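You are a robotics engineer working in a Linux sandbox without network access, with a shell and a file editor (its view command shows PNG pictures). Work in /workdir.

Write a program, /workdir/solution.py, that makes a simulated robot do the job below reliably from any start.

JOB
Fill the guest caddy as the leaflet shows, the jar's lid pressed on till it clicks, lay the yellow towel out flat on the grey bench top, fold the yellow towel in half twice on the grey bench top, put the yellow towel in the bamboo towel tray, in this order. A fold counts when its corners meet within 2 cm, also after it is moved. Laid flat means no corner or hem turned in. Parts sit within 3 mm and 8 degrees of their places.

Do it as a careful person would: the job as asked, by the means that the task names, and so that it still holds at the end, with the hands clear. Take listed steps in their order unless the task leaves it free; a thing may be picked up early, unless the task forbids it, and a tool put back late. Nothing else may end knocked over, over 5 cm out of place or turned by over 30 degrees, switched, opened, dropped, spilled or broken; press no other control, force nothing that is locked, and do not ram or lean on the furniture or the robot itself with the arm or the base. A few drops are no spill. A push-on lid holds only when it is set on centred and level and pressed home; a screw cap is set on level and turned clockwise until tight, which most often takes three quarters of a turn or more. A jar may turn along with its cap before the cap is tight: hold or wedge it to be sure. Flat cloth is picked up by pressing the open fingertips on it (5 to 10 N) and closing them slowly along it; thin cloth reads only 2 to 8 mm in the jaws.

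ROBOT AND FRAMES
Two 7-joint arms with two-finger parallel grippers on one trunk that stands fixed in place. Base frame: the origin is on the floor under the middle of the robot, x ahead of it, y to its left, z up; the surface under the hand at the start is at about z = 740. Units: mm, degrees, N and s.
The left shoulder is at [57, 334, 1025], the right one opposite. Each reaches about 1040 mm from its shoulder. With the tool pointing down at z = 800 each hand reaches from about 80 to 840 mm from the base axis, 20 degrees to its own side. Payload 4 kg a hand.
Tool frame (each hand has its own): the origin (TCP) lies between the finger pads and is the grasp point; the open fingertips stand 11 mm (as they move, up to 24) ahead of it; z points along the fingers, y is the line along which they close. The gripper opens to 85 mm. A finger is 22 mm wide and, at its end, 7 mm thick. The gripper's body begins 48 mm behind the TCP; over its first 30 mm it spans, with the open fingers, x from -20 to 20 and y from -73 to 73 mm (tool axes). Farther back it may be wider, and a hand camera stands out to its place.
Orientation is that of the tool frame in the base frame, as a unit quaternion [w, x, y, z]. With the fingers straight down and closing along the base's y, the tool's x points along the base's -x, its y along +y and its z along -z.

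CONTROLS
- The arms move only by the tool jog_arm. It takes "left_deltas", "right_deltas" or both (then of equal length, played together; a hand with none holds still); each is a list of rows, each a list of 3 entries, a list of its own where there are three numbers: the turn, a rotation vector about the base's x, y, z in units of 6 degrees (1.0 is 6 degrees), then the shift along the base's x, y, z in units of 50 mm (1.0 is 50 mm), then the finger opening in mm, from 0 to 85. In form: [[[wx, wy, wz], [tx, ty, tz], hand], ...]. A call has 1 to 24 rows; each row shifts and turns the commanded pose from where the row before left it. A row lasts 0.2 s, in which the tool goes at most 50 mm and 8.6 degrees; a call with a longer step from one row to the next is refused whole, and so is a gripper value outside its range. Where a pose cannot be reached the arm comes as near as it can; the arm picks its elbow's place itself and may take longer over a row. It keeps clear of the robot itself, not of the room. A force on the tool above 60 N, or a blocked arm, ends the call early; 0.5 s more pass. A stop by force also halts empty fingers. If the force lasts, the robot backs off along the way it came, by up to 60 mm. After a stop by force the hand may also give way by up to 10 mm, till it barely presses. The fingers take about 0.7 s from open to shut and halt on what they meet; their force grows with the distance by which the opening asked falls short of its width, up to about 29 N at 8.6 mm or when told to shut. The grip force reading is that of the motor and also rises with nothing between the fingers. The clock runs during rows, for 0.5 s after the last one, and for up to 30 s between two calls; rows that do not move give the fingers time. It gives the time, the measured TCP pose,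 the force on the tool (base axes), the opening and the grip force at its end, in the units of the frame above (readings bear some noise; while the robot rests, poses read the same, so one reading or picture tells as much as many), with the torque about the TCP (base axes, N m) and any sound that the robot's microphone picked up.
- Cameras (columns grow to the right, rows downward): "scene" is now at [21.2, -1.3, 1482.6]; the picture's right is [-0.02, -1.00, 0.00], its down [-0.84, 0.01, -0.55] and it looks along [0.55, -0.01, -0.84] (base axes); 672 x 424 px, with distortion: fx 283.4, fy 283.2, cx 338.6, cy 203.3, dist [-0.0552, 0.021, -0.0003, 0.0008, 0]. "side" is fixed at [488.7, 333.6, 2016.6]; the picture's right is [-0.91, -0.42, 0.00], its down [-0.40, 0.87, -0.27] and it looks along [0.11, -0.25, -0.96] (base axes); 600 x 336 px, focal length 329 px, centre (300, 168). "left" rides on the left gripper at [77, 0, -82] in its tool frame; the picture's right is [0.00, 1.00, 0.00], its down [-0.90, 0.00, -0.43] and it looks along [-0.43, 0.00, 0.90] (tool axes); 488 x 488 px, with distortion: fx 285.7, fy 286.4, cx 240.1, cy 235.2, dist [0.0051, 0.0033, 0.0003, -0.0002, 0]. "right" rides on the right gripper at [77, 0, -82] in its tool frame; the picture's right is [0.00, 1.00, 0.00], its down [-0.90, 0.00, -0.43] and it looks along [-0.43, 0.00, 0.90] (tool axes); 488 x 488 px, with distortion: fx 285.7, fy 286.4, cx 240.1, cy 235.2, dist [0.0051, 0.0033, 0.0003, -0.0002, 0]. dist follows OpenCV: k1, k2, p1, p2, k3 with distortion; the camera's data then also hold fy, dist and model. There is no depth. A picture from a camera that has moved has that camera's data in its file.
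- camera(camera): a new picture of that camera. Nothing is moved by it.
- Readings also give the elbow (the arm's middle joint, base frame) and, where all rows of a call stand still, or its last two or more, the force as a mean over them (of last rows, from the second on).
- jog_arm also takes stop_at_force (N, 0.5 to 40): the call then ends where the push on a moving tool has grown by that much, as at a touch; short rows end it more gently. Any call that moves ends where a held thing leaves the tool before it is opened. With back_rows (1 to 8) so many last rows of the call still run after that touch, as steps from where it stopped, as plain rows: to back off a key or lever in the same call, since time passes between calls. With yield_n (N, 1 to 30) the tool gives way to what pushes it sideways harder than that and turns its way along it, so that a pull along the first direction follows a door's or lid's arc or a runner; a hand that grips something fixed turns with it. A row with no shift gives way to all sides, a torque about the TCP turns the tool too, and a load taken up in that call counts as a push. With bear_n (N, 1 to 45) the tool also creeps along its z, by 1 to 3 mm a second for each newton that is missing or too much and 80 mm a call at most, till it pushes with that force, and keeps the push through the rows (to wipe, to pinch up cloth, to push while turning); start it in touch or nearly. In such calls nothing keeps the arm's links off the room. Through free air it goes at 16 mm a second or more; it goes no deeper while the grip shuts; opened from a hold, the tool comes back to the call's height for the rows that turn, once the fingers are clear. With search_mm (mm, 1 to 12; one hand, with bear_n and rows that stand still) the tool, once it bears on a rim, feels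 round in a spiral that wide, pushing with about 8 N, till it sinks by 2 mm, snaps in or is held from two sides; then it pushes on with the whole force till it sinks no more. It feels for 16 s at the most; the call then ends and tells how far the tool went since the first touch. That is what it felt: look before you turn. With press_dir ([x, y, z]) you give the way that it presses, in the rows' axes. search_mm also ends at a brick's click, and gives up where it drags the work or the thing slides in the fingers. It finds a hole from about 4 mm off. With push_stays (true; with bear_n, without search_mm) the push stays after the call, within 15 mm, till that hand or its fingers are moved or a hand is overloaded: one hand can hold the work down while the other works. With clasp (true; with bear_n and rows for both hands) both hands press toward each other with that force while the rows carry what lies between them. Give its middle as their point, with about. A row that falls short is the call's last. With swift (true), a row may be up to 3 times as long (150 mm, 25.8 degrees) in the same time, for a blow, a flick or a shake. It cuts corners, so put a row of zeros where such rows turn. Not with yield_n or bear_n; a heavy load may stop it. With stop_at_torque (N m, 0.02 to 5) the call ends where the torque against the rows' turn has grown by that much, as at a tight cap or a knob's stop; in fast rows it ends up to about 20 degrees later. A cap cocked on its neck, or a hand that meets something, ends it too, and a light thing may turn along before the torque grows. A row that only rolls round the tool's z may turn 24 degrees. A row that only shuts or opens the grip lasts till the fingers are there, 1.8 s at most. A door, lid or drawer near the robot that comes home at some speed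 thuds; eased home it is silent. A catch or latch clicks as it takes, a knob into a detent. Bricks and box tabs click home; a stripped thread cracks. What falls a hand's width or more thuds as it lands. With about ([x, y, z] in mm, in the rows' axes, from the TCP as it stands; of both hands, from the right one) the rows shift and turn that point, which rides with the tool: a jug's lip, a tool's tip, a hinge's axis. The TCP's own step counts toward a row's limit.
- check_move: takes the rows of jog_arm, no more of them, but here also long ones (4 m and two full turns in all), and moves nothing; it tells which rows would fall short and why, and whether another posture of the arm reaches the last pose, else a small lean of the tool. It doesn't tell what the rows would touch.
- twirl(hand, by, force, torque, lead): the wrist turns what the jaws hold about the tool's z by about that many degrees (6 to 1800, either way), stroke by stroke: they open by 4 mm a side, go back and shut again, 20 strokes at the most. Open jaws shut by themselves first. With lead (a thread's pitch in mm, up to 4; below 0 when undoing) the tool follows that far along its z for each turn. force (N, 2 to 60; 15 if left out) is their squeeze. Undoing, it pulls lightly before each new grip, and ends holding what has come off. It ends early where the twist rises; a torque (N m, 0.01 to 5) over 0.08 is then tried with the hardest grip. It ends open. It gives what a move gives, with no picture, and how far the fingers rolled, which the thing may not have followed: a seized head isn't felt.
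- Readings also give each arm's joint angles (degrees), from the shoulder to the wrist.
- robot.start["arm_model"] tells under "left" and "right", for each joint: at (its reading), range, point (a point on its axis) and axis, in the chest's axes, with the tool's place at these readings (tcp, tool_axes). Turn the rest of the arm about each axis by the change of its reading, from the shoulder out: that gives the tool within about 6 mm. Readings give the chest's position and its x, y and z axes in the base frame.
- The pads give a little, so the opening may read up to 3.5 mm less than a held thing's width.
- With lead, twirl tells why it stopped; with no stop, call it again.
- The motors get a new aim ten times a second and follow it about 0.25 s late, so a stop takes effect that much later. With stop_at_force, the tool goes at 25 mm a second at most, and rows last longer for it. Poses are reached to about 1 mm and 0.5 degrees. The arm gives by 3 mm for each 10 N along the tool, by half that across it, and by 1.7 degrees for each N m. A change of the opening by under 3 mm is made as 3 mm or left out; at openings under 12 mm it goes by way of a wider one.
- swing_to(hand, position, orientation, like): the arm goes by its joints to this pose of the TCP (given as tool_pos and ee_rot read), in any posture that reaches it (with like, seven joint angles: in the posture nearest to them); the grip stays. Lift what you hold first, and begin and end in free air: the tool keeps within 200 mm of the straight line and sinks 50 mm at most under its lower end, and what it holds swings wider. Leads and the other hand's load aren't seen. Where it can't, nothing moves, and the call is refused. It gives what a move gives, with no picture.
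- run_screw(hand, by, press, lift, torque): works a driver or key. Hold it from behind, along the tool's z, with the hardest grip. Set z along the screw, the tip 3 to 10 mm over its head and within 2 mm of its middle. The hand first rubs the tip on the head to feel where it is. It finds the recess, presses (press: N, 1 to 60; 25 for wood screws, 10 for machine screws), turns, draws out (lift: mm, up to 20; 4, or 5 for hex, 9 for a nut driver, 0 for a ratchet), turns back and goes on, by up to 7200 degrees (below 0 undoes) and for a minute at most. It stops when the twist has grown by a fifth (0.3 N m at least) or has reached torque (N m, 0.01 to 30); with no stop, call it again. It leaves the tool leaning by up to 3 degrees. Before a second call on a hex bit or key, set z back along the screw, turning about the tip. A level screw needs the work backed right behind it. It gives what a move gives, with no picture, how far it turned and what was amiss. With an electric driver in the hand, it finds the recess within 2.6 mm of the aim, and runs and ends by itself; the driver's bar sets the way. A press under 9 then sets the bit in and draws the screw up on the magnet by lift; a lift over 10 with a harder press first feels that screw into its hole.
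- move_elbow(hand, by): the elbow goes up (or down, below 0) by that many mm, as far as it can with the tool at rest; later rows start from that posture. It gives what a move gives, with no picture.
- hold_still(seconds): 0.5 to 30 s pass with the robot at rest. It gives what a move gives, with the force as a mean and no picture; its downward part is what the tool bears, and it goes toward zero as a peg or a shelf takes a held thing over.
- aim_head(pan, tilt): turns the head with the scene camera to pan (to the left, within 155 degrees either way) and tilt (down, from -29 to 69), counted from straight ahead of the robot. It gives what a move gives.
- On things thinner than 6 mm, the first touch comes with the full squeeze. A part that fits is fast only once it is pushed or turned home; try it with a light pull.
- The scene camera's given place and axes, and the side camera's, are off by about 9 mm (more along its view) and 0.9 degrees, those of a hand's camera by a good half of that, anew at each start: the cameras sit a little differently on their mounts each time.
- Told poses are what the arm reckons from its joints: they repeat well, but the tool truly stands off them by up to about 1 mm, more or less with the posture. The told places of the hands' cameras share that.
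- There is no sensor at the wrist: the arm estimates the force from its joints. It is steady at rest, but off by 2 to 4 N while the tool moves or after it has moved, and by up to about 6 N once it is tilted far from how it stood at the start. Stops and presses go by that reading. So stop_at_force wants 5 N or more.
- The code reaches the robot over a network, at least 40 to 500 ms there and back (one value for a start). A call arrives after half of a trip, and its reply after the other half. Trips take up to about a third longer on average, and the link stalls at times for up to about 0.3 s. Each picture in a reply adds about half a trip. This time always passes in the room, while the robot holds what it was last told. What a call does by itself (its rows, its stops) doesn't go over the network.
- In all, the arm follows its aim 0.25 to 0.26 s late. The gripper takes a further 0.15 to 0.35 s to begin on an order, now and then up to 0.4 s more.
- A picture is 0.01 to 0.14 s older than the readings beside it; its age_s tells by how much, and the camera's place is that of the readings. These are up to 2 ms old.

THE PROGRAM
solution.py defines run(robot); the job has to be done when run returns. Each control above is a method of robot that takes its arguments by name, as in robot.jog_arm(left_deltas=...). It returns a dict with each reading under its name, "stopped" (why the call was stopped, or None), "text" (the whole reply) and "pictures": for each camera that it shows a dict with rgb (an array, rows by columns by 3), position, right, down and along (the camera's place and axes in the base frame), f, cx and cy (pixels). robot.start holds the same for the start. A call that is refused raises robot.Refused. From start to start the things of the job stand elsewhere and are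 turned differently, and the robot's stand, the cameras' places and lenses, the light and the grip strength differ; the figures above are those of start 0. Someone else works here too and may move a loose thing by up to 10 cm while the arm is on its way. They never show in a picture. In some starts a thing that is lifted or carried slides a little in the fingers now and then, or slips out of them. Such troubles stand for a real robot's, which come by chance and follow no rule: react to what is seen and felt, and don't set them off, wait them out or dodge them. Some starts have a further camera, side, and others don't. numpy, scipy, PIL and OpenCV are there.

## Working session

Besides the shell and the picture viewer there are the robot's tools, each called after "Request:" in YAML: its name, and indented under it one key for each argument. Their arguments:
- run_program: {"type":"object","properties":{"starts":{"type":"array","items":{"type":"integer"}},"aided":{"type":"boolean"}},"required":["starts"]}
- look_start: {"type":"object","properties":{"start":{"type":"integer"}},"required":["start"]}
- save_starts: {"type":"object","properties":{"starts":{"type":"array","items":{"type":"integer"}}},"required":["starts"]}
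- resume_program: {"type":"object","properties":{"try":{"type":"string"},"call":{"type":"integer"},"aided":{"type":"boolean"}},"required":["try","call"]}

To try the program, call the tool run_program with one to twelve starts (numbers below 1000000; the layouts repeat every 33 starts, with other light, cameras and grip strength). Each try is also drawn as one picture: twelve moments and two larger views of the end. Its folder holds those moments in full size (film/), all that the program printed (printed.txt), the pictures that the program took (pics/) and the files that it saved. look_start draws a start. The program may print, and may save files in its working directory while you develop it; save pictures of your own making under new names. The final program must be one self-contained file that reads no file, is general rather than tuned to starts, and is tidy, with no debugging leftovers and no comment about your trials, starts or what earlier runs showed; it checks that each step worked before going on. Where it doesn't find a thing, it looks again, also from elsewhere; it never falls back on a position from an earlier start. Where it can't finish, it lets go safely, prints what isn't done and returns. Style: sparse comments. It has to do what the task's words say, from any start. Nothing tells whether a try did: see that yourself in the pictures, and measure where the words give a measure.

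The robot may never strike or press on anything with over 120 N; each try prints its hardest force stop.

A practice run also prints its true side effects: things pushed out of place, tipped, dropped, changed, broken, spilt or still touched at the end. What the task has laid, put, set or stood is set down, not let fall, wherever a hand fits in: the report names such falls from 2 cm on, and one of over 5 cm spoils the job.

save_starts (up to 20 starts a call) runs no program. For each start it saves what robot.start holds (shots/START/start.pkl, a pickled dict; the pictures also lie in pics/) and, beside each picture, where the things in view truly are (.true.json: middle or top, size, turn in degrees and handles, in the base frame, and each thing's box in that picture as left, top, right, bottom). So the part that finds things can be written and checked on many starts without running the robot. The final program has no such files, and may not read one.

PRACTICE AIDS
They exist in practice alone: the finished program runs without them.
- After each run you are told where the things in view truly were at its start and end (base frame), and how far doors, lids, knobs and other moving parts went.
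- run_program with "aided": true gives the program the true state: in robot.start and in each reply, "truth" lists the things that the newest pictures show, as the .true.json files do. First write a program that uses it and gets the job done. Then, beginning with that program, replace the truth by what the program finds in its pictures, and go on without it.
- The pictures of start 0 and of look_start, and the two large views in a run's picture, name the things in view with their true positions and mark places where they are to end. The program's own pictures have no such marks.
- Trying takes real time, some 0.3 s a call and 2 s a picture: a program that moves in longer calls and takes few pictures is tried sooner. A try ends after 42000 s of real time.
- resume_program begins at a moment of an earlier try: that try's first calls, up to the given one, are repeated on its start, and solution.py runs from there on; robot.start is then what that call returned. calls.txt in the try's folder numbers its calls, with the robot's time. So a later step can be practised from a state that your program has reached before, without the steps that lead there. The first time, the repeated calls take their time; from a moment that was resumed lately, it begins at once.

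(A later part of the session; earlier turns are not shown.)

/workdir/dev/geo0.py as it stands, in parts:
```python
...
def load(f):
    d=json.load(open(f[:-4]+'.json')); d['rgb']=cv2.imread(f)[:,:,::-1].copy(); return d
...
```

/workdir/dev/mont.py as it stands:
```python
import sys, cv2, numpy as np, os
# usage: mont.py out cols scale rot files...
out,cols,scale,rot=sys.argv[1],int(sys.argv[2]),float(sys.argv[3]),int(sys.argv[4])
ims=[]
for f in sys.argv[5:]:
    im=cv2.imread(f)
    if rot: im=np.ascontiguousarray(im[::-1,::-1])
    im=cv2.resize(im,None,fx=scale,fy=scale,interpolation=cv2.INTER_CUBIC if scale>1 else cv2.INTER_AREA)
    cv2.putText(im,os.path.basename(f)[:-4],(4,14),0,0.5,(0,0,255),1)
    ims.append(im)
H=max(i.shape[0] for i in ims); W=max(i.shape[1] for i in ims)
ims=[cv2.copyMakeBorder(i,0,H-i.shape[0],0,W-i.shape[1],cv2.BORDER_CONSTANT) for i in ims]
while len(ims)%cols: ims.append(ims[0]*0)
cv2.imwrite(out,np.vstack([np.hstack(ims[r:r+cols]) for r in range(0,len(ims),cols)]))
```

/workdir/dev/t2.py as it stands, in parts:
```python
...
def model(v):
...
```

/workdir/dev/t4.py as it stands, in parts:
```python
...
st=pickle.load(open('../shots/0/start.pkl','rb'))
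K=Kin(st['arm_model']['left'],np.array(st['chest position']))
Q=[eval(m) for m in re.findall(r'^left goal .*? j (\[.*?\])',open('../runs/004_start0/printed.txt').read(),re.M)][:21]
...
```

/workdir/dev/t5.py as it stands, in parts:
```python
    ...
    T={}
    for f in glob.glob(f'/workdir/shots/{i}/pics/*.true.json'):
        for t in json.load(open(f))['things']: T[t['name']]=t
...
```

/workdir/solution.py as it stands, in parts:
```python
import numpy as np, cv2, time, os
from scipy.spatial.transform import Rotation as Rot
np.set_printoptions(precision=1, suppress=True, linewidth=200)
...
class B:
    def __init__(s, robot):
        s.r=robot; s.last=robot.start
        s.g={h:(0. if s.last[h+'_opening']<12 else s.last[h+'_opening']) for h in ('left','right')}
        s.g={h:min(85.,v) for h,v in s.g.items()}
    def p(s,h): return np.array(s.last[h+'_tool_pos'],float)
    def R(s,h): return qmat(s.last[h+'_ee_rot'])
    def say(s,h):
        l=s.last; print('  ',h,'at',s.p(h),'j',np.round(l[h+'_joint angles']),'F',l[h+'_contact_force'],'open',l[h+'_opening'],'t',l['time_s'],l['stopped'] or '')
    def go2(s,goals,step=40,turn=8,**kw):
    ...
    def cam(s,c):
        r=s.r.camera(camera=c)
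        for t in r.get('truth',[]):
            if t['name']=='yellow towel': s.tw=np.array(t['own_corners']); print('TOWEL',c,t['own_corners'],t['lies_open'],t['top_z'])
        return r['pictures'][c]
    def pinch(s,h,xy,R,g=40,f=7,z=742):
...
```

```bash
cd /workdir/dev && cat > p10_core.py <<'EOF'
"""Fills the guest caddy, then lays out, folds and puts away the yellow towel.

Lengths are in mm and angles in degrees, in the base frame unless a name says otherwise.
"""
import itertools
from collections import namedtuple

import cv2
import numpy as np
from scipy.optimize import least_squares
from scipy.spatial.transform import Rotation

X, Y, Z = np.eye(3)
DOWN = np.diag([-1.0, 1.0, -1.0])
BENCH_WIDTH, BENCH_DEPTH = 1140.0, 780.0
CAMERA_AT = np.array([77.0, 0.0, -82.0])
CAMERA_TILT = 25.5


class Trouble(Exception):
    """A step did not work out."""


# ---------------------------------------------------------------- geometry

def vec(*parts):
    return np.hstack(parts).astype(float)


def norm(v):
    return float(np.linalg.norm(v))


def unit(v):
    return np.asarray(v, float) / max(norm(v), 1e-9)


def turn(axis, degrees):
    return cv2.Rodrigues(np.asarray(axis, float) * np.radians(degrees))[0]


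def rotvec(R):
    return Rotation.from_matrix(R).as_rotvec(degrees=True)


def heading(v):
    return float(np.degrees(np.arctan2(v[1], v[0])))


def toward(degrees):
    return turn(Z, degrees) @ X


def wrap(degrees, period=360.0):
    return (degrees + period / 2) % period - period / 2


def orthonormal(M):
    u, _, v = np.linalg.svd(M)
    return u @ v


def facing(yaw, pitch=0.0):
    """Tool axes with the camera behind a hand that faces yaw; pitch swings the fingers forward."""
    return turn(Z, yaw) @ turn(Y, -pitch) @ DOWN


def tip_ahead(opening):
    return float(np.interp(opening, [0, 20, 40, 60, 85], [24, 24, 22.5, 19, 11]))


class Pose(namedtuple("Pose", "p R")):
    def __matmul__(self, other):
        return Pose(self.p + self.R @ other.p, self.R @ other.R)

    def inverse(self):
        return Pose(-self.R.T @ self.p, self.R.T)

    def apply(self, points):
        return np.asarray(points, float) @ self.R.T + self.p

    def shifted(self, by):
        return Pose(self.p + by, self.R)

    def at_height(self, z):
        return Pose(vec(self.p[:2], z), self.R)

    def blend(self, other, t):
        return Pose(self.p + t * (other.p - self.p), turn(rotvec(other.R @ self.R.T), t) @ self.R)

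    def steps_to(self, other, step, angle):
        return max(norm(other.p - self.p) / step, norm(rotvec(other.R @ self.R.T)) / angle)

    @property
    def yaw(self):
        return heading(self.R[:, 0])


def standing(x, y, z, yaw=0.0):
    return Pose(vec(x, y, z), turn(Z, yaw))


# ---------------------------------------------------------------- arms

class Chain:
    """Kinematics of one arm."""

    def __init__(self, model, chest):
        self.limits = np.array(model["range"], float)
        self.at = np.array(model["at"], float)
        self.points = np.array(model["point"], float) + chest
        self.axes = np.array([unit(a) for a in model["axis"]])
        self.tool = Pose(vec(model["tcp"]) + chest, orthonormal(np.array(model["tool_axes"]).T))
        self.upright, points, axes = self.forward(np.zeros(7))
        self.signs = np.sign(axes.sum(1))
        self.shoulder = vec(points[0, :2], points[1, 2])
        self.lengths = np.diff(vec(points[1::2, 2], self.upright.p[2]))

    def forward(self, q):
        R, t, points, axes = np.eye(3), np.zeros(3), [], []
        for point, axis, angle in zip(self.points, self.axes, q - self.at):
            points.append(R @ point + t)
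            axes.append(R @ axis)
            R = R @ turn(axis, angle)
            t = points[-1] - R @ point
        return Pose(t, R) @ self.tool, np.array(points), np.array(axes)

    def settle(self, q, goal, rounds):
        """Least joint motion onto a pose, as the arm's own controller makes it."""
        for _ in range(rounds):
            pose, points, axes = self.forward(q)
            error = np.concatenate([goal.p - pose.p, 300 * cv2.Rodrigues(goal.R @ pose.R.T)[0].ravel()])
            if norm(error) < 1:
                break
            J = np.vstack([np.cross(axes, pose.p - points).T, 300 * axes.T])
            q = q + np.degrees(J.T @ np.linalg.solve(J @ J.T + 50 * np.eye(6), error))
        return q, norm(error)

    def follow(self, q, poses):
        """Joint angles along straight moves through the poses, or None if out of reach."""
        track, here = [q], self.forward(q)[0]
        for goal in poses:
            count = int(here.steps_to(goal, 40, 10)) + 1
            for i in range(count):
                q, error = self.settle(q, here.blend(goal, (i + 1) / count), 5)
                if error > 3:
                    return None
                track.append(q)
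            here = goal
        return track

    def postures(self, goal):
        """Joint angles that reach a pose, for several places of the elbow."""
        upper, fore, hand = self.lengths
        wrist = goal.p - hand * goal.R[:, 2] - self.shoulder
        span = norm(wrist)
        if not 240 < span < upper + fore - 0.5:
            return
        along = wrist / span
        up = unit(Z - along * along[2])
        foot = (upper ** 2 - fore ** 2 + span ** 2) / (2 * span)
        for swivel in range(-75, 76, 15):
            elbow = along * foot + turn(along, swivel) @ up * np.sqrt(upper ** 2 - foot ** 2)
            u, f = unit(elbow), unit(wrist - elbow)
            bend = np.degrees(np.arccos(np.clip(u @ f, -1, 1)))
            x = unit(f - u * (u @ f))
            shoulder = np.column_stack([x, np.cross(u, x), u])
            rest = (shoulder @ turn(Y, bend)).T @ goal.R @ self.upright.R.T
            for a, b in itertools.product(self.twists(shoulder), self.twists(rest)):
                q = wrap(vec(a, bend, b) * self.signs)
                if self.margin(q) > 0 and abs(q[0]) < 120 and abs(q[2]) < 130:
                    q, error = self.settle(q, goal, 8)
                    if error < 3:
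                        yield q

    @staticmethod
    def twists(R):
        a = vec(heading(R[:2, 2]), np.degrees(np.arccos(np.clip(R[2, 2], -1, 1))), heading((-R[2, 0], R[2, 1])))
        return a, a * [1, -1, 1] + [180, 0, 180]

    def margin(self, q):
        return min((q - self.limits[:, 0]).min(), (self.limits[:, 1] - q).min())


class Hand:
    """One arm and its gripper."""

    def __init__(self, rig, name):
        self.rig, self.name = rig, name
        self.side = 1 if name == "left" else -1
        self.chain = Chain(rig.state["arm_model"][name], vec(rig.state["chest position"]))
        self.grip = 85.0 if self.opening > 80 else 0.0
        self.mount = np.zeros(6)

    def reading(self, key):
        return self.rig.state[f"{self.name}_{key}"]

    @property
    def pose(self):
        w, x, y, z = self.reading("ee_rot")
        return Pose(vec(self.reading("tool_pos")), Rotation.from_quat([x, y, z, w]).as_matrix())

    @property
    def joints(self):
        return vec(self.reading("joint angles"))

    @property
    def opening(self):
        return self.reading("opening")

    @property
    def force(self):
        return vec(self.reading("contact_force"))

    def strain(self, track):
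        """How awkward a run of postures is; from 10 on it is not safe."""
        if track is None:
            return np.inf
        worst, bench = 0.0, self.rig.bench
        for q in track:
            pose, points, _ = self.chain.forward(q)
            elbow, wrist = points[3], points[5]
            gap = min(bench.room(elbow) - 50, bench.room(wrist) - 46, bench.room(pose.apply([0, 0, -150])) - 42,
                      bench.room(pose.apply(CAMERA_AT)) - 25, min(elbow[2], wrist[2]) - bench.z - 100)
            mast = norm(elbow[:2]) - 130
            cost = max(0, 40 - gap) ** 2 / 120 + max(0, 14 - self.chain.margin(q)) ** 2 / 12
            cost += max(0, 80 - mast) / 10 + max(0, 130 - self.side * elbow[1]) / 40
            worst = max(worst, cost + max(0, 10 - abs(q[1])) / 10)
        jump = np.abs(np.diff(track, axis=0)).max() if len(track) > 1 else 0
        return worst + max(0, jump - 18) / 2

    def best_posture(self, poses):
        """The strain and first joint angles of the best way through the poses."""
        options = [(self.strain([q]) + norm(q - self.joints) / 400, q) for q in self.chain.postures(poses[0])]
        best = (np.inf, np.inf, None)
        for first, q in sorted(options, key=lambda option: option[0]):
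            if first >= best[0]:
                break
            strain = self.strain(self.chain.follow(q, poses[1:]))
            total = strain + norm(q - self.joints) / 400
            if total < best[0]:
                best = (total, strain, q)
        return best[1:]

    def can_swing(self, a, b):
        track = [a + (b - a) * t for t in np.linspace(0, 1, int(np.abs(b - a).max() / 10) + 2)]
        places = np.array([self.chain.forward(q)[0].p for q in track])
        line = np.linspace(places[0], places[-1], len(places))
        return (self.strain(track) < 10 and (places - line)[:, 2].min() > -20
                and np.linalg.norm(places - line, axis=1).max() < 70)

    def swing(self, goal, q):
        x, y, z, w = Rotation.from_matrix(goal.R).as_quat()
        self.rig.call("swing_to", hand=self.name, position=goal.p.tolist(), orientation=[w, x, y, z], like=q.tolist())
        if self.rig.stopped:
            raise Trouble(self.rig.stopped)

    def swing_route(self, a, b, depth=3):
        """Postures that keep a swing from a to b near the straight line."""
        if self.can_swing(a, b):
            return [b]
        if depth == 0:
            return None
        middle = (a + b) / 2
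        place = (self.chain.forward(a)[0].p + self.chain.forward(b)[0].p) / 2
        middle, error = self.chain.settle(middle, Pose(place, self.chain.forward(middle)[0].R), 12)
        if error > 3:
            return None
        first, second = self.swing_route(a, middle, depth - 1), self.swing_route(middle, b, depth - 1)
        return first and second and first + second

    def travel(self, goal, then=(), grip=None):
        """Goes through free air to a pose, in a posture that also suits the poses after it."""
        poses = [goal, *then]
        direct = self.strain(self.chain.follow(self.joints, poses))
        if direct > 1.5:
            strain, q = self.best_posture(poses)
            route = strain < min(10, direct - 1) and self.swing_route(self.joints, q)
            if route:
                for stop in route[:-1]:
                    self.swing(self.chain.forward(stop)[0], stop)
                self.swing(goal, q)
                if grip is not None:
                    self.set_grip(grip)
                return
            if direct >= 10:
                raise Trouble(f"the {self.name} hand has no safe way to {goal.p.round()}")
        self.move(goal, grip=grip)

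    def move(self, *poses, grip=None, **options):
        if grip is not None:
            self.grip = float(grip)
        self.rig.move({self: poses}, **options)

    def shift(self, by, **options):
        self.move(self.pose.shifted(by), **options)

    def home_in(self, goal, within=0.45, tries=5):
        for _ in range(tries):
            if norm((self.pose.p - goal.p)[:2]) < within and self.pose.steps_to(goal, 1.5, 0.5) < 1:
                return
            self.move(goal)

    def set_grip(self, opening):
        if opening != self.grip:
            self.grip = float(opening)
            self.stay(1)

    def stay(self, rows, **options):
        self.rig.play({self: [(self.pose, self.grip)] * rows}, **options)

    def look(self):
        return View(self.rig.picture(self.name), self)


class Rig:
    """The robot, with its newest readings."""

    def __init__(self, robot):
        self.robot = robot
        self.state = dict(robot.start)
        self.stopped, self.text = None, ""
        self.bench = None
        self.hands = self.left, self.right = Hand(self, "left"), Hand(self, "right")

    def call(self, control, **arguments):
        try:
            reply = getattr(self.robot, control)(**arguments)
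        except self.robot.Refused as refusal:
            raise Trouble(f"{control} was refused: {refusal}") from refusal
        self.state.update(reply)
        self.stopped, self.text = reply.get("stopped"), reply.get("text", "")
        return reply

    def picture(self, camera):
        return self.call("camera", camera=camera)["pictures"][camera]

    def wait(self, seconds):
        self.call("hold_still", seconds=seconds)

    def other(self, hand):
        return self.left if hand is self.right else self.right

    def play(self, tracks, **options):
        """Plays a list of (pose, opening) for each hand, one entry to a row."""
        rows = {}
        for hand, track in tracks.items():
            before = [hand.pose] + [pose for pose, _ in track]
            rows[f"{hand.name}_deltas"] = [
                [(rotvec(b.R @ a.R.T) / 6).tolist(), ((b.p - a.p) / 50).tolist(), float(np.clip(opening, 0, 85))]
                for a, (b, opening) in zip(before, track)]
            hand.grip = float(track[-1][1])
        for first in range(0, len(track), 24):
            self.call("jog_arm", **{key: value[first:first + 24] for key, value in rows.items()}, **options)
            if self.stopped:
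                break

    def move(self, paths, step=40.0, angle=8.0, may_stop=False, **options):
        """Moves the hands together, in straight lines through equally many poses."""
        paths = {hand: [hand.pose, *path] for hand, path in paths.items()}
        legs = [max(path[i].steps_to(path[i + 1], step, angle) for path in paths.values())
                for i in range(len(next(iter(paths.values()))) - 1)]
        marks = np.cumsum([0, *np.maximum(legs, 1e-6)])
        times = np.linspace(0, marks[-1], int(np.ceil(marks[-1])) + 1)[1:]
        where = np.interp(times, marks, np.arange(len(marks)))
        starts = np.minimum(where.astype(int), len(legs) - 1)
        self.play({hand: [(path[i].blend(path[i + 1], t - i), hand.grip) for i, t in zip(starts, where)]
                   for hand, path in paths.items()}, **options)
        if self.stopped and not may_stop and "stop_at_force" not in options:
            raise Trouble(self.stopped)


class Bench:
    """The bench top, which has walls at its sides and back."""

    def __init__(self, front, left, z):
        self.front, self.left, self.z = front, left, z

    @property
    def right(self):
        return self.left - BENCH_WIDTH

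    @property
    def middle(self):
        return self.left - BENCH_WIDTH / 2

    def room(self, point):
        return min(self.left - point[1], point[1] - self.right, self.front + BENCH_DEPTH - point[0])
EOF
cat > dev_common.py <<'EOF'

np.set_printoptions(precision=1, suppress=True, linewidth=200)
_call = Rig.call
TRUTH = {}
def _logged(self, control, **a):
    r = _call(self, control, **a)
    self.n = getattr(self, 'n', 0) + 1
    for t in r.get('truth', []): TRUTH[t['name']] = t
    if control == 'camera':
        t = TRUTH.get('yellow towel')
        print(f'#{self.n} camera', a['camera'], (str(t['own_corners']).replace('.0',''), t['lies_open'], t['top_z']) if t and SHOW_TOWEL else '')
    else:
        hs = [h for h in self.hands if h.name + '_deltas' in a or a.get('hand') == h.name] or self.hands
        o = {k: v for k, v in a.items() if k not in ('left_deltas', 'right_deltas', 'position', 'orientation', 'like', 'hand')}
        extra = {k: v for k, v in r.items() if not k.startswith(('left_', 'right_', 'chest', 'head', 'truth', 'pictures', 'text', 'time_s', 'stopped')) and 'joints allow' not in k}
        print(f'#{self.n} {control[:5]} t={r["time_s"]}', o or '', *[f'{h.name[0]} {h.pose.p} j{np.round(h.joints).astype(int)} F{h.force} o{h.opening}' for h in hs], (r['stopped'] or '')[:110], extra or '')
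    return r
Rig.call = _logged
SHOW_TOWEL = True
def truth_bench(robot):
    for t in robot.start.get('truth', []): TRUTH[t['name']] = t
    b = TRUTH['grey bench top']['top']
    return Bench(b[0] - 390, b[1] + 570, 740.0)
EOF
cat > x1.py <<'EOF'
class View:
    def __init__(s,*a): pass
def corners(): return np.array(TRUTH['yellow towel']['own_corners'],float)
def pinch(h,xy,R,g=36,f=7,then=()):
    at=Pose(vec(xy[:2],742)-R[:,2]*tip_ahead(g),R)
    h.travel(at.shifted(70*Z),[at,*then],grip=g); h.move(at.shifted(12*Z))
    h.shift(-25*Z,step=3,stop_at_force=6)
    h.rig.play({h:[(h.pose,v) for v in [g,g]+list(np.linspace(g,0,9)[1:])+[0,0]]},bear_n=f,press_dir=[0,0,-1])
def run(robot):
    rig=Rig(robot); b=rig.bench=truth_bench(robot); L,R=rig.hands
    L.travel(Pose(vec(340,250,1000),facing(0)))
    R.travel(Pose(vec(480,-150,1000),facing(-20))); R.look()
    c=corners()[2]
    hang=Pose(vec(b.front+150,b.middle-150,1320),facing(45,60))
    pinch(R,c[:2]+toward(45)[:2]*22,facing(-135))
    R.shift(120*Z); R.move(Pose(vec(450,-180,1100),facing(-90)))
    R.travel(Pose(hang.p,facing(20,50))); rig.wait(3); rig.picture('scene')
    for yaw in (-110,-70):
        Rl=facing(yaw,90); L.travel(Pose(vec(hang.p[:2],860)-Rl[:,2]*230,Rl)); L.look()
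    C=corners()[0]; Rl=facing(-80,90); goal=Pose(C+25*Z,Rl)
    L.travel(goal.shifted(-Rl[:,2]*110),[goal]); L.look(); C=corners()[0]; goal=Pose(C+25*Z,Rl)
    L.move(goal,step=20); L.look(); L.set_grip(0); L.look(); rig.picture('scene')
    x=b.front+130; m=b.middle-170
    rig.move({L:[Pose(vec(x,m+180,950),facing(-90,45))],R:[Pose(vec(x,m-150,1180),facing(20,45))]},step=25); rig.picture('scene')
    rig.move({L:[Pose(vec(x,m+225,1080),facing(-90,30))],R:[Pose(vec(x,m-225,1080),facing(20,20))]},step=25); rig.picture('scene')
    rig.wait(1); rig.picture('scene'); rig.picture('side'); L.look(); R.look()
EOF
cat p10_core.py dev_common.py x1.py > ../solution.py
cat > mock.py <<'EOF'
import pickle,json,glob,sys,time
class Mock:
    class Refused(Exception): pass
    def __init__(s,i,ns):
        s.ns=ns; s.start=pickle.load(open(f'/workdir/shots/{i}/start.pkl','rb')); T={}
        for f in glob.glob(f'/workdir/shots/{i}/pics/*.true.json'):
            for t in json.load(open(f))['things']: T[t['name']]=t
        s.start['truth']=list(T.values()); np=ns['np']
        s.st={k:v for k,v in s.start.items() if k not in('arm_model','pictures')}
        s.ch={h:ns['Chain'](s.start['arm_model'][h],np.array(s.start['chest position'])) for h in('left','right')}
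        s.q={h:np.array(s.start['arm_model'][h]['at']) for h in s.ch}
    def rep(s):
        for h in s.ch:
            p=s.ch[h].forward(s.q[h])[0]; x,y,z,w=s.ns['Rotation'].from_matrix(p.R).as_quat()
            s.st.update({h+'_tool_pos':list(p.p),h+'_ee_rot':[w,x,y,z],h+'_joint angles':list(s.q[h])})
        s.st['text']=''; return dict(s.st,pictures={})
    def jog_arm(s,**k):
        np=s.ns['np']
        for h in s.ch:
            rows=k.get(h+'_deltas')
            if not rows: continue
            assert len(rows)<=24
            p=s.ch[h].forward(s.q[h])[0]; worst=99
            for w,t,g in rows:
                assert np.linalg.norm(w)*6<=8.6 and np.linalg.norm(t)<=1.0001
                p=s.ns['Pose'](p.p+50*np.array(t),s.ns['turn'](w,6)@p.R)
                s.q[h],e=s.ch[h].settle(s.q[h],p,10); worst=min(worst,s.ch[h].margin(s.q[h]) if e<3 else -99)
            if worst<3: print('   !!!!! LIMIT',h,worst)
            s.st[h+'_opening']=max(g,3.5)
        return s.rep()
    def swing_to(s,hand,position,orientation,like):
        s.q[hand]=s.ns['np'].array(like); return s.rep()
    def hold_still(s,seconds): return s.rep()
    def camera(s,camera): return {'pictures':{camera:s.start['pictures'][camera]},'stopped':None,'text':''}
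if __name__=='__main__':
    ns={}; exec(compile(open('/workdir/solution.py').read(),'solution.py','exec'),ns)
    t=time.time(); ns['run'](Mock(int(sys.argv[1]),ns)); print(time.time()-t)
EOF
sed -i 's/C=corners()\[0\]; Rl/C=corners()[0]; C=C if C[2]>760 else vec(hang.p[:2],830); Rl/; s/C=corners()\[0\]; goal/C=corners()[0] if corners()[0][2]>760 else C; goal/' x1.py; cat p10_core.py dev_common.py x1.py > ../solution.py; python3 mock.py 0 | grep -v camera
```

```text
#1 jog_a t=0.0  l [ 340.   250.1 1000.1] j[-56  17 -87 113  19  67 142] F[0. 0. 0.] o85.0  
#2 jog_a t=0.0  r [ 480. -150. 1000.] j[  5  25 -26  86  11  72 127] F[0. 0. 0.] o85.0  
#4 jog_a t=0.0  r [ 565.6 -199.7  834.9] j[17 41  5 88 -4 51 34] F[0. 0. 0.] o36.0  
#5 jog_a t=0.0  r [ 564.8 -199.7  776.9] j[17 46  4 90 -5 44 34] F[0. 0. 0.] o36.0  
#6 jog_a t=0.0 {'stop_at_force': 6} r [ 564.8 -199.7  751.9] j[17 49  4 91 -5 41 35] F[0. 0. 0.] o36.0  
#7 jog_a t=0.0 {'bear_n': 7, 'press_dir': [0, 0, -1]} r [ 564.8 -199.7  751.9] j[17 49  4 91 -5 41 35] F[0. 0. 0.] o3.5  
#8 jog_a t=0.0  r [ 564.8 -199.7  871.9] j[17 38  5 86 -4 56 34] F[0. 0. 0.] o3.5  
#9 jog_a t=0.0  r [ 450. -180. 1100.] j[16 15 -6 80  2 86 68] F[0. 0. 0.] o3.5  
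#10 jog_a t=0.0  r [ 360. -160. 1320.] j[ 40 -25  -3  94  19  65 156] F[0. 0. 0.] o3.5  
#11 hold_ t=0.0 {'seconds': 3} l [ 340.   250.1 1000.1] j[-56  17 -87 113  19  67 142] F[0. 0. 0.] o85.0 r [ 360. -160. 1320.] j[ 40 -25  -3  94  19  65 156] F[0. 0. 0.] o3.5  Traceback (most recent call last):
  File "/workdir/dev/mock.py", line 37, in <module>
    t=time.time(); ns['run'](Mock(int(sys.argv[1]),ns)); print(time.time()-t)
                   ~~~~~~~~~^^^^^^^^^^^^^^^^^^^^^^^^^^^
  File "solution.py", line 430, in run
    Rl=facing(yaw,90); L.travel(Pose(vec(hang.p[:2],860)-Rl[:,2]*230,Rl)); L.look()
                       ~~~~~~~~^^^^^^^^^^^^^^^^^^^^^^^^^^^^^^^^^^^^^^^^^^
  File "solution.py", line 287, in travel
    raise Trouble(f"the {self.name} hand has no safe way to {goal.p.round()}")
Trouble: the left hand has no safe way to [439.  56. 860.]
```

```bash
cd /workdir/dev && python3 - <<'EOF'
s=open('p10_core.py').read()
s=s.replace('''    def best_posture(self, poses):''','''    def eased(self, pose):
        """The pose, leant about the fingertips just enough to be well within reach."""
        upper, fore, hand = self.chain.lengths
        tips = pose.apply([0, 0, 24])
        axis = unit(np.cross(tips - self.chain.shoulder, Z))
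        for lean in sorted(range(-60, 80, 2), key=abs):
            R = turn(axis, lean) @ pose.R
            wrist = tips - (hand + 24) * R[:, 2] - self.chain.shoulder
            span = norm(wrist)
            if 295 < span < 700:
                inner = np.degrees(np.arccos((span ** 2 + fore ** 2 - upper ** 2) / (2 * span * fore)))
                forearm = turn(unit(np.cross(Z, wrist)), inner) @ unit(wrist)
                if forearm @ R[:, 2] > np.cos(np.radians(103)):
                    return Pose(tips - 24 * R[:, 2], R)
        return pose

    def best_posture(self, poses):''')
open('p10_core.py','w').write(s)
EOF
cat > xlib.py <<'EOF'
class View:
    def __init__(s,*a): pass
def corners(): return np.array(TRUTH['yellow towel']['own_corners'],float)
def tipped(h,tips,yaw,pitch=0):
    R=facing(yaw,pitch); return h.eased(Pose(vec(tips)-24*R[:,2],R))
def pinch(h,xy,yaw,g=36,f=7,then=(),pitch=0):
    at=tipped(h,vec(xy[:2],744),yaw,pitch); at=at.shifted(Z*11*abs(at.R[2,0])+Z*(g/2+7)*abs(at.R[2,1]))
    h.travel(at.shifted(90*Z),[at,*then],grip=g); h.move(at.shifted(10*Z))
    h.shift(-25*Z,step=3,stop_at_force=6)
    h.rig.play({h:[(h.pose,v) for v in [g,g]+list(np.linspace(g,0,9)[1:])+[0,0]]},bear_n=f,press_dir=[0,0,-1])
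def survey(rig):
    b=rig.bench
    rig.left.travel(Pose(vec(b.front+150,250,1050),facing(20)))
    rig.right.travel(rig.right.eased(Pose(vec(b.front+170,b.middle-170,1120),facing(-30,-15))),grip=85); rig.right.look(); rig.picture('scene')
EOF
cat > x1.py <<'EOF'
def run(robot):
    rig=Rig(robot); b=rig.bench=truth_bench(robot); L,R=rig.hands
    survey(rig)
    c=corners()[2]; x=b.front+120; m=b.middle
    path=[tipped(R,vec(x,m-450+560*t,1265-500*t),-90) for t in np.linspace(0,1,6)]
    pinch(R,c[:2]+toward(45)[:2]*22,-135)
    R.move(R.pose.shifted(120*Z),tipped(R,vec(450,-250,1100),-110),path[0],step=35); rig.wait(2); rig.picture('scene')
    R.move(*path[1:],step=32); rig.picture('scene'); R.move(tipped(R,vec(x,m+110,748),-90)); R.set_grip(40); R.shift(100*Z)
    survey(rig)
    C=corners(); a,c=C[2],C[0]; u=unit((c-a)[:2]); hd=heading(u)
    pinch(R,c[:2]-u*22,hd+180); pinch(L,a[:2]+u*22,hd+180)
    span=440; ym=m-170
    def both(x,z,s=span): return {L:tipped(L,vec(x,ym+s/2,z),90),R:tipped(R,vec(x,ym-s/2,z),90)}
    def seq(*ps): return {h:[p[h] for p in ps] for h in (L,R)}
    rig.move(seq(both(x+30,900),both(x+60,1040)),step=25); rig.picture('scene')
    rig.move(seq(both(b.front+340,1020)),step=25); rig.wait(1); rig.picture('scene')
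    rig.move(seq(both(b.front+200,880),both(b.front+60,765),both(b.front+55,750)),step=22); rig.picture('scene')
    L.set_grip(40); R.set_grip(40); rig.move({h:[h.pose.shifted(100*Z)] for h in (L,R)})
    survey(rig)
EOF
cat p10_core.py dev_common.py xlib.py x1.py > ../solution.py; sed 's/C=corners(); a,c=C\[2\],C\[0\]/a,c=vec(x,m+120,0),vec(x,m-370,0)/' ../solution.py > /tmp/s.py; sed -i "s#open('/workdir/solution.py')#open(sys.argv[2] if len(sys.argv)>2 else '/workdir/solution.py')#" mock.py; python3 mock.py 0 /tmp/s.py | grep -v camera | cut -c1-200
```

```text
#1 jog_a t=0.0  l [ 360.  250. 1050.] j[-55  11 -81 103  12  75 132] F[0. 0. 0.] o85.0  
#2 jog_a t=0.0  r [ 380. -180. 1120.] j[ -4  14 -27  80  -5  97 128] F[0. 0. 0.] o85.0  
#5 jog_a t=0.0  r [ 565.3 -199.7  857.9] j[16 39  2 87 -2 54 32] F[0. 0. 0.] o36.0  
#6 jog_a t=0.0  r [ 565.6 -199.4  778. ] j[16 46  2 90 -2 44 33] F[0. 0. 0.] o36.0  
#7 jog_a t=0.0 {'stop_at_force': 6} r [ 565.5 -199.4  753. ] j[16 49  2 90 -2 41 33] F[0. 0. 0.] o36.0  
#8 jog_a t=0.0 {'bear_n': 7, 'press_dir': [0, 0, -1]} r [ 565.5 -199.4  753. ] j[16 49  2 90 -2 41 33] F[0. 0. 0.] o3.5  
#9 jog_a t=0.0  r [ 324.  -457.1 1288.1] j[ -5 -11  15  72   5 102 111] F[0. 0. 0.] o3.5  
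#10 hold_ t=0.0 {'seconds': 2} l [ 360.  250. 1050.] j[-55  11 -81 103  12  75 132] F[0. 0. 0.] o85.0 r [ 324.  -457.1 1288.1] j[ -5 -11  15  72   5 102 111] F[0. 0. 0.] o3.5  
#12 jog_a t=0.0  r [330. 100. 789.] j[ 48  45 -16  92  16  45  19] F[0. 0. 0.] o3.5  
#14 jog_a t=0.0  r [329.8  99.8 772. ] j[ 48  47 -15  93  17  42  19] F[0. 0. 0.] o3.5  
#15 jog_a t=0.0  r [329.8  99.8 772. ] j[ 48  47 -15  93  17  42  19] F[0. 0. 0.] o40.0  
#16 jog_a t=0.0  r [329.8  99.8 872. ] j[ 47  38 -18  88  14  56  21] F[0. 0. 0.] o40.0  
#17 jog_a t=0.0  l [ 360.  250. 1050.] j[-55  11 -81 103  12  75 132] F[0. 0. 0.] o85.0  
#18 jog_a t=0.0  r [ 380. -180. 1120.] j[-12  16 -38  80  -3  96 124] F[0. 0. 0.] o85.0  Traceback (most recent call last):
  File "/workdir/dev/mock.py", line 37, in <module>
    t=time.time(); ns['run'](Mock(int(sys.argv[1]),ns)); print(time.time()-t)
                   ~~~~~~~~~^^^^^^^^^^^^^^^^^^^^^^^^^^^
  File "solution.py", line 452, in run
    pinch(R,c[:2]-u*22,hd+180); pinch(L,a[:2]+u*22,hd+180)
    ~~~~~^^^^^^^^^^^^^^^^^^^^^
  File "solution.py", line 435, in pinch
    h.travel(at.shifted(90*Z),[at,*then],grip=g); h.move(at.shifted(10*Z))
    ~~~~~~~~^^^^^^^^^^^^^^^^^^^^^^^^^^^^^^^^^^^^
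  File "solution.py", line 303, in travel
    raise Trouble(f"the {self.name} hand has no safe way to {goal.p.round()}")
Trouble: the right hand has no safe way to [ 332. -358.  860.]
```

```bash
cd /workdir/dev && cat > t6.py <<'EOF'
from mock import *
ns={}; exec(open('/tmp/s.py').read(),ns); globals().update(ns)
m=Mock(0,ns); rig=Rig(m); rig.bench=truth_bench(m); R=rig.right
g=Pose(vec(332,-358,860),facing(90))
for q in R.chain.postures(g): print(q,R.strain([q]),R.strain(R.chain.follow(q,[g.shifted(-90*Z)])))
print(R.chain.signs,R.chain.lengths,R.chain.shoulder)
EOF
python3 t6.py
```

```text
[ 51.5  59.5 106.2 134.6 -57.4  79.3  -5.6] 3.027021865320732 8.903363327997653
[ 51.4  59.5 106.  134.6 122.5 -79.3 174.4] 16.861563556644096 42.075374448617936
[ 53.5  48.3  97.3 134.6 -53.9  66.4 -13.9] 2.3160284614369773 7.990445241022118
[ 53.3  48.4  97.1 134.6 125.9 -66.5 166.1] 3.422467395313623 29.007213397858624
[ 53.1  37.   86.8 134.6 -47.8  54.2 -24.3] 1.091908959744645 6.802296869891012
[ 53.   37.1  86.6 134.6 132.1 -54.3 155.7] 1.0618057395581133 14.586397956546103
[ 47.9  26.1  72.  134.6 -37.5  43.4 -38.6] 1.0525154056070811 6.35333780458112
[ 47.9  26.1  72.  134.5 142.4 -43.5 141.3] 1.0004955584842163 6.178772878894396
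[ 31.7  17.2  46.7 134.1 -21.6  35.9 -58.5] 0.8188578562228394 5.579510434061795
[ 31.8  17.2  46.7 134.1 158.4 -35.9 121.3] 0.7898071408741364 5.446319847302633
[ -6.2  14.    0.  132.9  -0.   33.  -83.8] 0.3067683605029904 4.672056768349832
[ -42.3   20.   -44.7  131.8   24.1   36.1 -110.5] 0.05353680368460484 3.898222317136364
[ -42.2   20.   -44.7  131.8 -155.9  -36.1   69.4] 0.05970691386403585 4.004010751727949
[ -56.1   30.   -67.1  131.5   41.5   44.1 -130.4] 1.9457345475914498 3.5437934414996626
[ -56.    29.9  -67.1  131.6 -138.5  -44.    49.5] 1.8460146855157522 3.630298100323551
[ -60.4   40.7  -80.4  131.4   52.3   54.4 -144. ] 52.44893232147207 52.44893232147207
[ -60.4   40.6  -80.5  131.5 -127.8  -54.4   35.9] 52.02966879077974 52.03381308605186
[ 114.6  -39.7   96.9  134.6   52.1   53.5 -143.1] 47.61580642223094 49.061952260185215
[ 114.6  -39.7   96.8  134.7 -128.   -53.4   36.8] 47.20483121664211 48.85539667579807
[ -60.8   51.6  -90.6  131.4   59.    66.3 -154.1] 140.80987751879556 147.80865883077342
[ -60.8   51.6  -90.7  131.5 -121.   -66.2   25.8] 140.40542772753386 147.42281449587801
[ 115.   -51.2   86.8  134.6   58.5   65.8 -153.8] 139.1703553183148 151.434986171962
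[ 115.   -51.2   86.8  134.7 -121.5  -65.8   26.1] 138.7678347641643 151.31959118938434
[ -58.8   62.6  -99.6  131.5   63.1   79.  -162.3] 222.8468443367592 242.13717868188004
[ -58.8   62.5  -99.7  131.6 -116.9  -78.9   17.6] 222.483900547128 236.84892060812587
[ 117.5  -62.5   78.   134.5   62.1   78.8 -162.2] 223.70067529695498 244.5879683528534
[ 117.5  -62.4   78.   134.6 -117.9  -78.8   17.7] 223.48793655017275 243.1625437161051
[ 1.  1. -1.  1. -1.  1. -1.] [420.8 314.3 309.5] [  60.  -329.8 1024.8]
```

```bash
cd /workdir/dev && python3 - <<'EOF'
s=open('p10_core.py').read()
a=s.index('    def best_posture(self, poses):'); b=s.index('    def can_swing')
s=s[:a]+'''    def ways(self, poses, limit=10.0):
        """Strain and first joint angles of the ways through the poses, best first."""
        found = []
        for q in self.chain.postures(poses[0]):
            if (q[5] > -25 or self.joints[5] < 0) and self.strain([q]) < limit:
                strain = self.strain(self.chain.follow(q, poses[1:]))
                if strain < limit:
                    found.append((strain, q))
        return sorted(found, key=lambda way: way[0] + norm(way[1] - self.joints) / 400)

'''+s[b:]
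a=s.index('        if direct > 1.5:'); b=s.index('    def move(self, *poses')
s=s[:a]+'''        for _, q in self.ways(poses, min(10, direct - 1)) if direct > 1.5 else ():
            route = self.swing_route(self.joints, q)
            if route:
                for stop in route[:-1]:
                    self.swing(self.chain.forward(stop)[0], stop)
                self.swing(goal, q)
                if grip is not None:
                    self.set_grip(grip)
                return
        if direct >= 10:
            raise Trouble(f"the {self.name} hand has no safe way to {goal.p.round()}")
        self.move(goal, grip=grip)

'''+s[b:]
s=s.replace('295 < span < 700','310 < span < 700')
open('p10_core.py','w').write(s)
EOF
cat p10_core.py dev_common.py xlib.py x1.py > ../solution.py; sed 's/C=corners(); a,c=C\[2\],C\[0\]/a,c=vec(x,m+120,0),vec(x,m-370,0)/' ../solution.py > /tmp/s.py; python3 mock.py 0 /tmp/s.py | grep -v camera | cut -c1-200 | tail -n +16
```

```text
#22 jog_a t=0.0  r [ 332.4 -358.3  860.5] j[ -37   23  -39  127   20   43 -106] F[0. 0. 0.] o36.0  
#23 jog_a t=0.0  r [ 332.5 -358.3  780.6] j[ -27   34  -28  132   33   28 -118] F[0. 0. 0.] o36.0  
#24 jog_a t=0.0 {'stop_at_force': 6} r [ 332.5 -358.3  755.6] j[ -23   37  -23  132   37   23 -122] F[0. 0. 0.] o36.0  
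#25 jog_a t=0.0 {'bear_n': 7, 'press_dir': [0, 0, -1]} r [ 332.5 -358.3  755.6] j[ -23   37  -23  132   37   23 -122] F[0. 0. 0.] o3.5  
#26 jog_a t=0.0  l [330.  88. 858.] j[ 13  29 -39 117  26  43  22] F[0. 0. 0.] o36.0  
#27 jog_a t=0.0  l [330.  88. 778.] j[ 21  38 -29 121  37  30  12] F[0. 0. 0.] o36.0  
#28 jog_a t=0.0 {'stop_at_force': 6} l [330.  88. 753.] j[ 24  41 -25 122  40  25  10] F[0. 0. 0.] o36.0  
#29 jog_a t=0.0 {'bear_n': 7, 'press_dir': [0, 0, -1]} l [330.  88. 753.] j[ 24  41 -25 122  40  25  10] F[0. 0. 0.] o3.5  
#30 jog_a t=0.0  l [ 390.   40. 1064.] j[ 12  24 -45  80  17  83  33] F[0. 0. 0.] o3.5 r [ 390. -400. 1064.] j[-55   8 -49  98   6  77 -85] F[0. 0. 0.] o3.5  
#32 jog_a t=0.0  l [ 550.   40. 1044.] j[ 15  42 -40  53  25  92  45] F[0. 0. 0.] o3.5 r [ 550. -400. 1044.] j[-33  32 -45  72  22  84 -99] F[0. 0. 0.] o3.5  
#33 hold_ t=0.0 {'seconds': 1} l [ 550.   40. 1044.] j[ 15  42 -40  53  25  92  45] F[0. 0. 0.] o3.5 r [ 550. -400. 1044.] j[-33  32 -45  72  22  84 -99] F[0. 0. 0.] o3.5  
#35 jog_a t=0.0  l [265.  40. 774.] j[ 34  38 -28 123  38  28  -2] F[0. 0. 0.] o3.5 r [ 271.3 -402.1  773.1] j[ -44   39  -34  132   33   36 -107] F[0. 0. 0.] o3.5  
#37 jog_a t=0.0  l [265.  40. 774.] j[ 34  38 -28 123  38  28  -2] F[0. 0. 0.] o40.0  
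#38 jog_a t=0.0  r [ 271.3 -402.1  773.1] j[ -44   39  -34  132   33   36 -107] F[0. 0. 0.] o40.0  
#39 jog_a t=0.0  l [265.  40. 874.] j[ 23  27 -42 117  25  45  10] F[0. 0. 0.] o40.0 r [ 271.2 -402.2  873.1] j[-55  25 -47 126  19  55 -95] F[0. 0. 0.] o40.0  
#40 jog_a t=0.0  l [ 360.  250. 1050.] j[-55  11 -80 103  11  75 132] F[0. 0. 0.] o40.0  
#41 swing t=0.0  r [ 325.5 -291.   996.3] j[-53  26 -78 108  17  79   1] F[0. 0. 0.] o40.0  
#42 swing t=0.0  r [ 379.8 -179.8 1119.5] j[-31  40 -95  79  26 102  91] F[0. 0. 0.] o40.0  
#43 jog_a t=0.0  r [ 379.8 -179.8 1119.5] j[-31  40 -95  79  26 102  91] F[0. 0. 0.] o85.0  
0.4140625
```

Request:
run_program:
  starts: [0]
  aided: true

```text
start 0: the program crashed; ended at 99 s after 40 calls; force stops 0; side effects: none; picture: runs/006_start0/film.png
truly, at the start (base frame, mm): walnut guest caddy middle [597.0, 142.0, 753.0], turned -128.0 degrees; green shampoo bottle middle [738.0, 417.0, 786.0], turned -87.0 degrees; yellow conditioner bottle middle [733.0, 507.0, 786.0], turned -87.0 degrees; blue shower gel bottle middle [740.0, 372.0, 786.0], turned -87.0 degrees; pink body milk bottle middle [735.0, 462.0, 786.0], turned -87.0 degrees; cotton pad jar middle [667.0, 501.0, 769.0], turned -173.0 degrees; white tumbler middle [669.0, 388.0, 785.0], turned -87.0 degrees; guest soap dish middle [532.0, 464.0, 754.0], turned -87.0 degrees; lavender soap bar middle [597.0, 475.0, 758.0], turned -87.0 degrees; wooden jar lid middle [599.0, 385.0, 754.0], turned -87.0 degrees; yellow towel middle [638.0, -74.0, 762.0], its own corners [[625.0, 11.0, 743.0], [557.0, -100.0, 752.0], [550.0, -215.0, 747.0], [670.0, 14.0, 776.0]], 25% lying open; grey bench top top [600.0, -10.0, 740.0], turned -90.0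 degrees; bamboo towel tray top [630.0, -450.0, 746.0], turned -90.0 degrees; cream toiletries tray middle [632.0, 432.0, 746.0], turned -87.0 degrees; guest caddy leaflet middle [891.0, 176.0, 873.0], turned -90.0 degrees
truly, at the end (base frame, mm): walnut guest caddy middle [597.0, 142.0, 753.0], turned -128.0 degrees; green shampoo bottle middle [738.0, 417.0, 786.0], turned -87.0 degrees; yellow conditioner bottle middle [733.0, 507.0, 786.0], turned -87.0 degrees; blue shower gel bottle middle [740.0, 372.0, 786.0], turned -87.0 degrees; pink body milk bottle middle [735.0, 462.0, 786.0], turned -87.0 degrees; cotton pad jar middle [667.0, 501.0, 769.0], turned -173.0 degrees; white tumbler middle [669.0, 388.0, 785.0], turned -87.0 degrees; guest soap dish middle [532.0, 464.0, 754.0], turned -87.0 degrees; lavender soap bar middle [597.0, 475.0, 758.0], turned -87.0 degrees; wooden jar lid middle [599.0, 385.0, 754.0], turned -87.0 degrees; yellow towel middle [290.0, -167.0, 747.0], its own corners [[261.0, -417.0, 751.0], [214.0, -288.0, 743.0], [222.0, 76.0, 743.0], [458.0, -85.0, 743.0]], 60% lying open; grey bench top top [600.0, -10.0, 740.0], turned -90.0 degrees; bamboo towel tray top [630.0, -450.0, 746.0], turned -90.0 degrees; bamboo towel tray middle [630.0, -450.0, 754.0], turned -90.0 degrees
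.1 -1. ] o4.9  
#31 camera scene ('[[390, -421, 1040], [374, -298, 1039], [391, 48, 1057], [383, -92, 831]]', 0.18, 1060.0)
#32 jog_a t=85.2  l [ 550.2   39.7 1043.8] j[ 16  42 -37  53  24  92  46] F[-1.6 -0.9 -0.1] o5.6 r [ 550.  -400.4 1043.4] j[-30  30 -38  72  18  83 -96] F[0.9 0.8 0.2] o4.9  
#33 hold_ t=86.8 {'seconds': 1} l [ 550.    40.2 1043.6] j[ 16  42 -37  53  24  91  46] F[-1.8 -0.3 -1.2] o5.6 r [ 549.6 -400.3 1043.3] j[-30  30 -38  73  18  83 -96] F[0.6 0.8 0.3] o4.9  
#34 camera scene ('[[550, -422, 1019], [534, -299, 1012], [551, 47, 1039], [552, -92, 812]]', 0.18, 1041.0)
#35 jog_a t=91.2  l [265.   40.  774.5] j[ 35  37 -27 123  36  28   0] F[-0.2 -1.9  0.8] o5.6 r [ 270.9 -402.3  774.3] j[ -40   37  -28  132   28   34 -101] F[ 2.3 -2.6  0. ] o4.9  
#36 camera scene ('[[264, -421, 749], [214, -282, 744], [266, 47, 770], [458, -84, 743]]', 0.48, 779.0)
#37 jog_a t=92.7  l [265.   40.  774.5] j[ 35  37 -27 123  36  28   0] F[-0.5 -1.5 -0.2] o40.2  
#38 jog_a t=94.0  r [ 271.3 -402.5  773.4] j[ -39   37  -28  132   28   34 -101] F[ 1.5 -2.9 -0.1] o39.5  
#39 jog_a t=95.2  l [265.9  40.  874.2] j[ 25  26 -39 117  23  45  12] F[-1.9 -0.8 -0.9] o40.2 r [ 271.3 -402.4  873.9] j[-50  22 -39 126  14  53 -89] F[ 0.1 -1.5  0. ] o39.5  
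#40 jog_a t=98.6  l [ 354.8  236.4 1041.6] j[ -48   35 -103  105   34   85   96] F[-0.8  0.8 -0.6] o40.2 stopped in row 9 (left hand): the arm was blocked (upper arm on something outside); the commanded pose is now  {'the left upper arm leant on something, up to 27 N': '', 'stops so far': 1}
Traceback (most recent call last):
  File "solution.py", line 456, in run
    survey(rig)
    ~~~~~~^^^^^
  File "solution.py", line 436, in survey
    rig.left.travel(Pose(vec(b.front+150,250,1050),facing(20)))
    ~~~~~~~~~~~~~~~^^^^^^^^^^^^^^^^^^^^^^^^^^^^^^^^^^^^^^^^^^^^
  File "solution.py", line 300, in travel
    self.move(goal, grip=grip)
    ~~~~~~~~~^^^^^^^^^^^^^^^^^
  File "solution.py", line 305, in move
    self.rig.move({self: poses}, **options)
    ~~~~~~~~~~~~~^^^^^^^^^^^^^^^^^^^^^^^^^^
  File "solution.py", line 382, in move
    raise Trouble(self.stopped)
<run_path>.Trouble: stopped in row 9 (left hand): the arm was blocked (upper arm on something outside); the commanded pose is now the measured one
```

```bash
cd /workdir; cut -c1-210 runs/006_start0/printed.txt | sed -n 1,30p; P=runs/006_start0/pics; python3 dev/mont.py v/a.png 4 0.65 0 $(ls $P/*.png | tail -n +7) $(ls runs/006_start0/film/* | tail -1)
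```

```text
#1 jog_a t=1.6  l [ 359.4  250.2 1050. ] j[-56  11 -80 103  11  75 133] F[-0.6  0.1 -1.9] o85.0  
#2 jog_a t=3.2  r [ 379.4 -179.3 1119.7] j[ -5  14 -27  80  -6  96 128] F[ 1.2 -1.1 -1.4] o85.0  
#3 camera right ('[[625, 11, 743], [557, -100, 752], [550, -215, 747], [670, 14, 776]]', 0.25, 804.0)
#4 camera scene ('[[625, 11, 743], [557, -100, 752], [550, -215, 747], [670, 14, 776]]', 0.25, 804.0)
#5 jog_a t=6.8  r [ 566.1 -199.2  857.7] j[15 40  2 86 -2 55 32] F[ 1.5 -2.3  1. ] o36.4  
#6 jog_a t=7.8  r [ 565.8 -199.   778.4] j[15 46  2 90 -2 44 32] F[ 1.2 -0.4 -0.5] o36.4  
#7 jog_a t=9.7 {'stop_at_force': 6} r [ 565.9 -199.3  766.8] j[15 48  2 90 -2 42 32] F[ 1.3 -0.6  2.3] o36.4 stopped in row 7 (right hand): the force on the tool changed by as much as was asked; the commanded p
#8 jog_a t=19.1 {'bear_n': 7, 'press_dir': [0, 0, -1]} r [ 566.5 -199.1  767. ] j[15 47  1 90 -1 42 32] F[ 1.3 -0.6  6.6] o5.9  
#9 jog_a t=24.4  r [ 323.1 -457.1 1283.1] j[ -6 -11  13  74   5 101 111] F[ 0.7 -0.8  1.5] o5.6  
#10 hold_ t=26.9 {'seconds': 2} l [ 359.9  250.3 1050.1] j[-55  11 -80 103  11  75 133] F[-2.2  0.  -1.4] o85.0 r [ 323.1 -457.2 1283.1] j[ -6 -11  13  74   5 101 111] F[ 0.8 -0.8  1.3] o5.6  
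#11 camera scene ('[[335, -428, 785], [412, -484, 903], [326, -480, 1273], [307, -498, 1006]]', 0.1, 1273.0)
#12 jog_a t=33.2  r [329.1 100.1 789.6] j[ 49  45 -15  92  15  44  20] F[ 1.2 -2.4  0.2] o5.6  
#13 camera scene ('[[354, -319, 743], [357, -231, 751], [329, 79, 776], [248, -97, 743]]', 0.48, 776.0)
#14 jog_a t=34.1  r [330.6 100.4 774.3] j[ 49  47 -14  93  16  42  19] F[ 0.6 -1.8  6.7] o5.6  
#15 jog_a t=36.3  r [330.3 100.4 775.8] j[ 49  47 -14  93  16  43  19] F[ 0.6 -1.8  0.3] o40.2  
#16 jog_a t=37.4  r [329.9  99.8 871.8] j[ 47  38 -17  88  12  55  22] F[ 1.7 -1.9 -1.1] o40.2  
#17 jog_a t=38.2  l [ 359.9  250.3 1050.1] j[-55  11 -80 103  11  75 133] F[-1.8  0.  -0.9] o85.0  
#18 jog_a t=41.6  r [ 380.9 -179.6 1119.1] j[-11  16 -36  80  -3  96 125] F[ 0.9 -2.3  0.7] o84.7  
#19 camera right ('[[354, -318, 743], [357, -230, 751], [339, 136, 790], [247, -96, 743]]', 0.48, 790.0)
#20 camera scene ('[[354, -318, 743], [357, -230, 751], [339, 136, 790], [247, -96, 743]]', 0.48, 790.0)
#21 swing t=54.8  r [ 354.1 -295.1  858.8] j[ -21   22  -34  127   19   39 -115] F[ 1.1 -1.4  0.2] o84.7  
#22 jog_a t=56.6  r [ 354.2 -295.1  858.9] j[ -21   22  -34  127   19   39 -115] F[ 1.  -1.3  0.2] o36.4  
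#23 jog_a t=58.5  r [ 354.6 -297.1  778.4] j[ -11   33  -22  131   32   23 -127] F[ 1.7 -1.4  1.2] o36.4  
#24 jog_a t=60.5 {'stop_at_force': 6} r [ 354.2 -297.2  766.5] j[  -9   34  -20  132   33   20 -128] F[ 2.3 -1.9  4.3] o36.4 stopped in row 7 (right hand): the force on the tool changed by as much as was asked;
#25 jog_a t=69.3 {'bear_n': 7, 'press_dir': [0, 0, -1]} r [ 354.9 -297.   767.3] j[  -9   34  -20  132   33   21 -128] F[ 2.  -1.8  7. ] o5.2  
#26 jog_a t=71.8  l [339.3 114.3 857.4] j[  9  28 -38 118  26  43  24] F[-2.1  1.3 -0.6] o36.8  
#27 jog_a t=72.8  l [339.8 113.9 778.5] j[ 17  37 -28 123  36  28  15] F[-0.5 -0.7  0.6] o36.8  
#28 jog_a t=74.8 {'stop_at_force': 6} l [339.9 113.7 767. ] j[ 19  38 -26 124  38  26  14] F[-0.7 -0.3  2.4] o36.8 stopped in row 7 (left hand): the force on the tool changed by as much as was asked; the comman
#29 jog_a t=79.7 {'bear_n': 7, 'press_dir': [0, 0, -1]} l [340.  113.  767.4] j[ 18  38 -26 124  38  26  14] F[-2.3  0.5  6.9] o5.6  
#30 jog_a t=83.1  l [ 389.9   41.  1062.4] j[ 13  23 -43  81  16  82  34] F[-1.9 -2.  -2.4] o5.6 r [ 389.7 -399.3 1064.5] j[-46   6 -38  98   4  77 -82] F[ 1.6  0.1 -1. ] o4.9  
```

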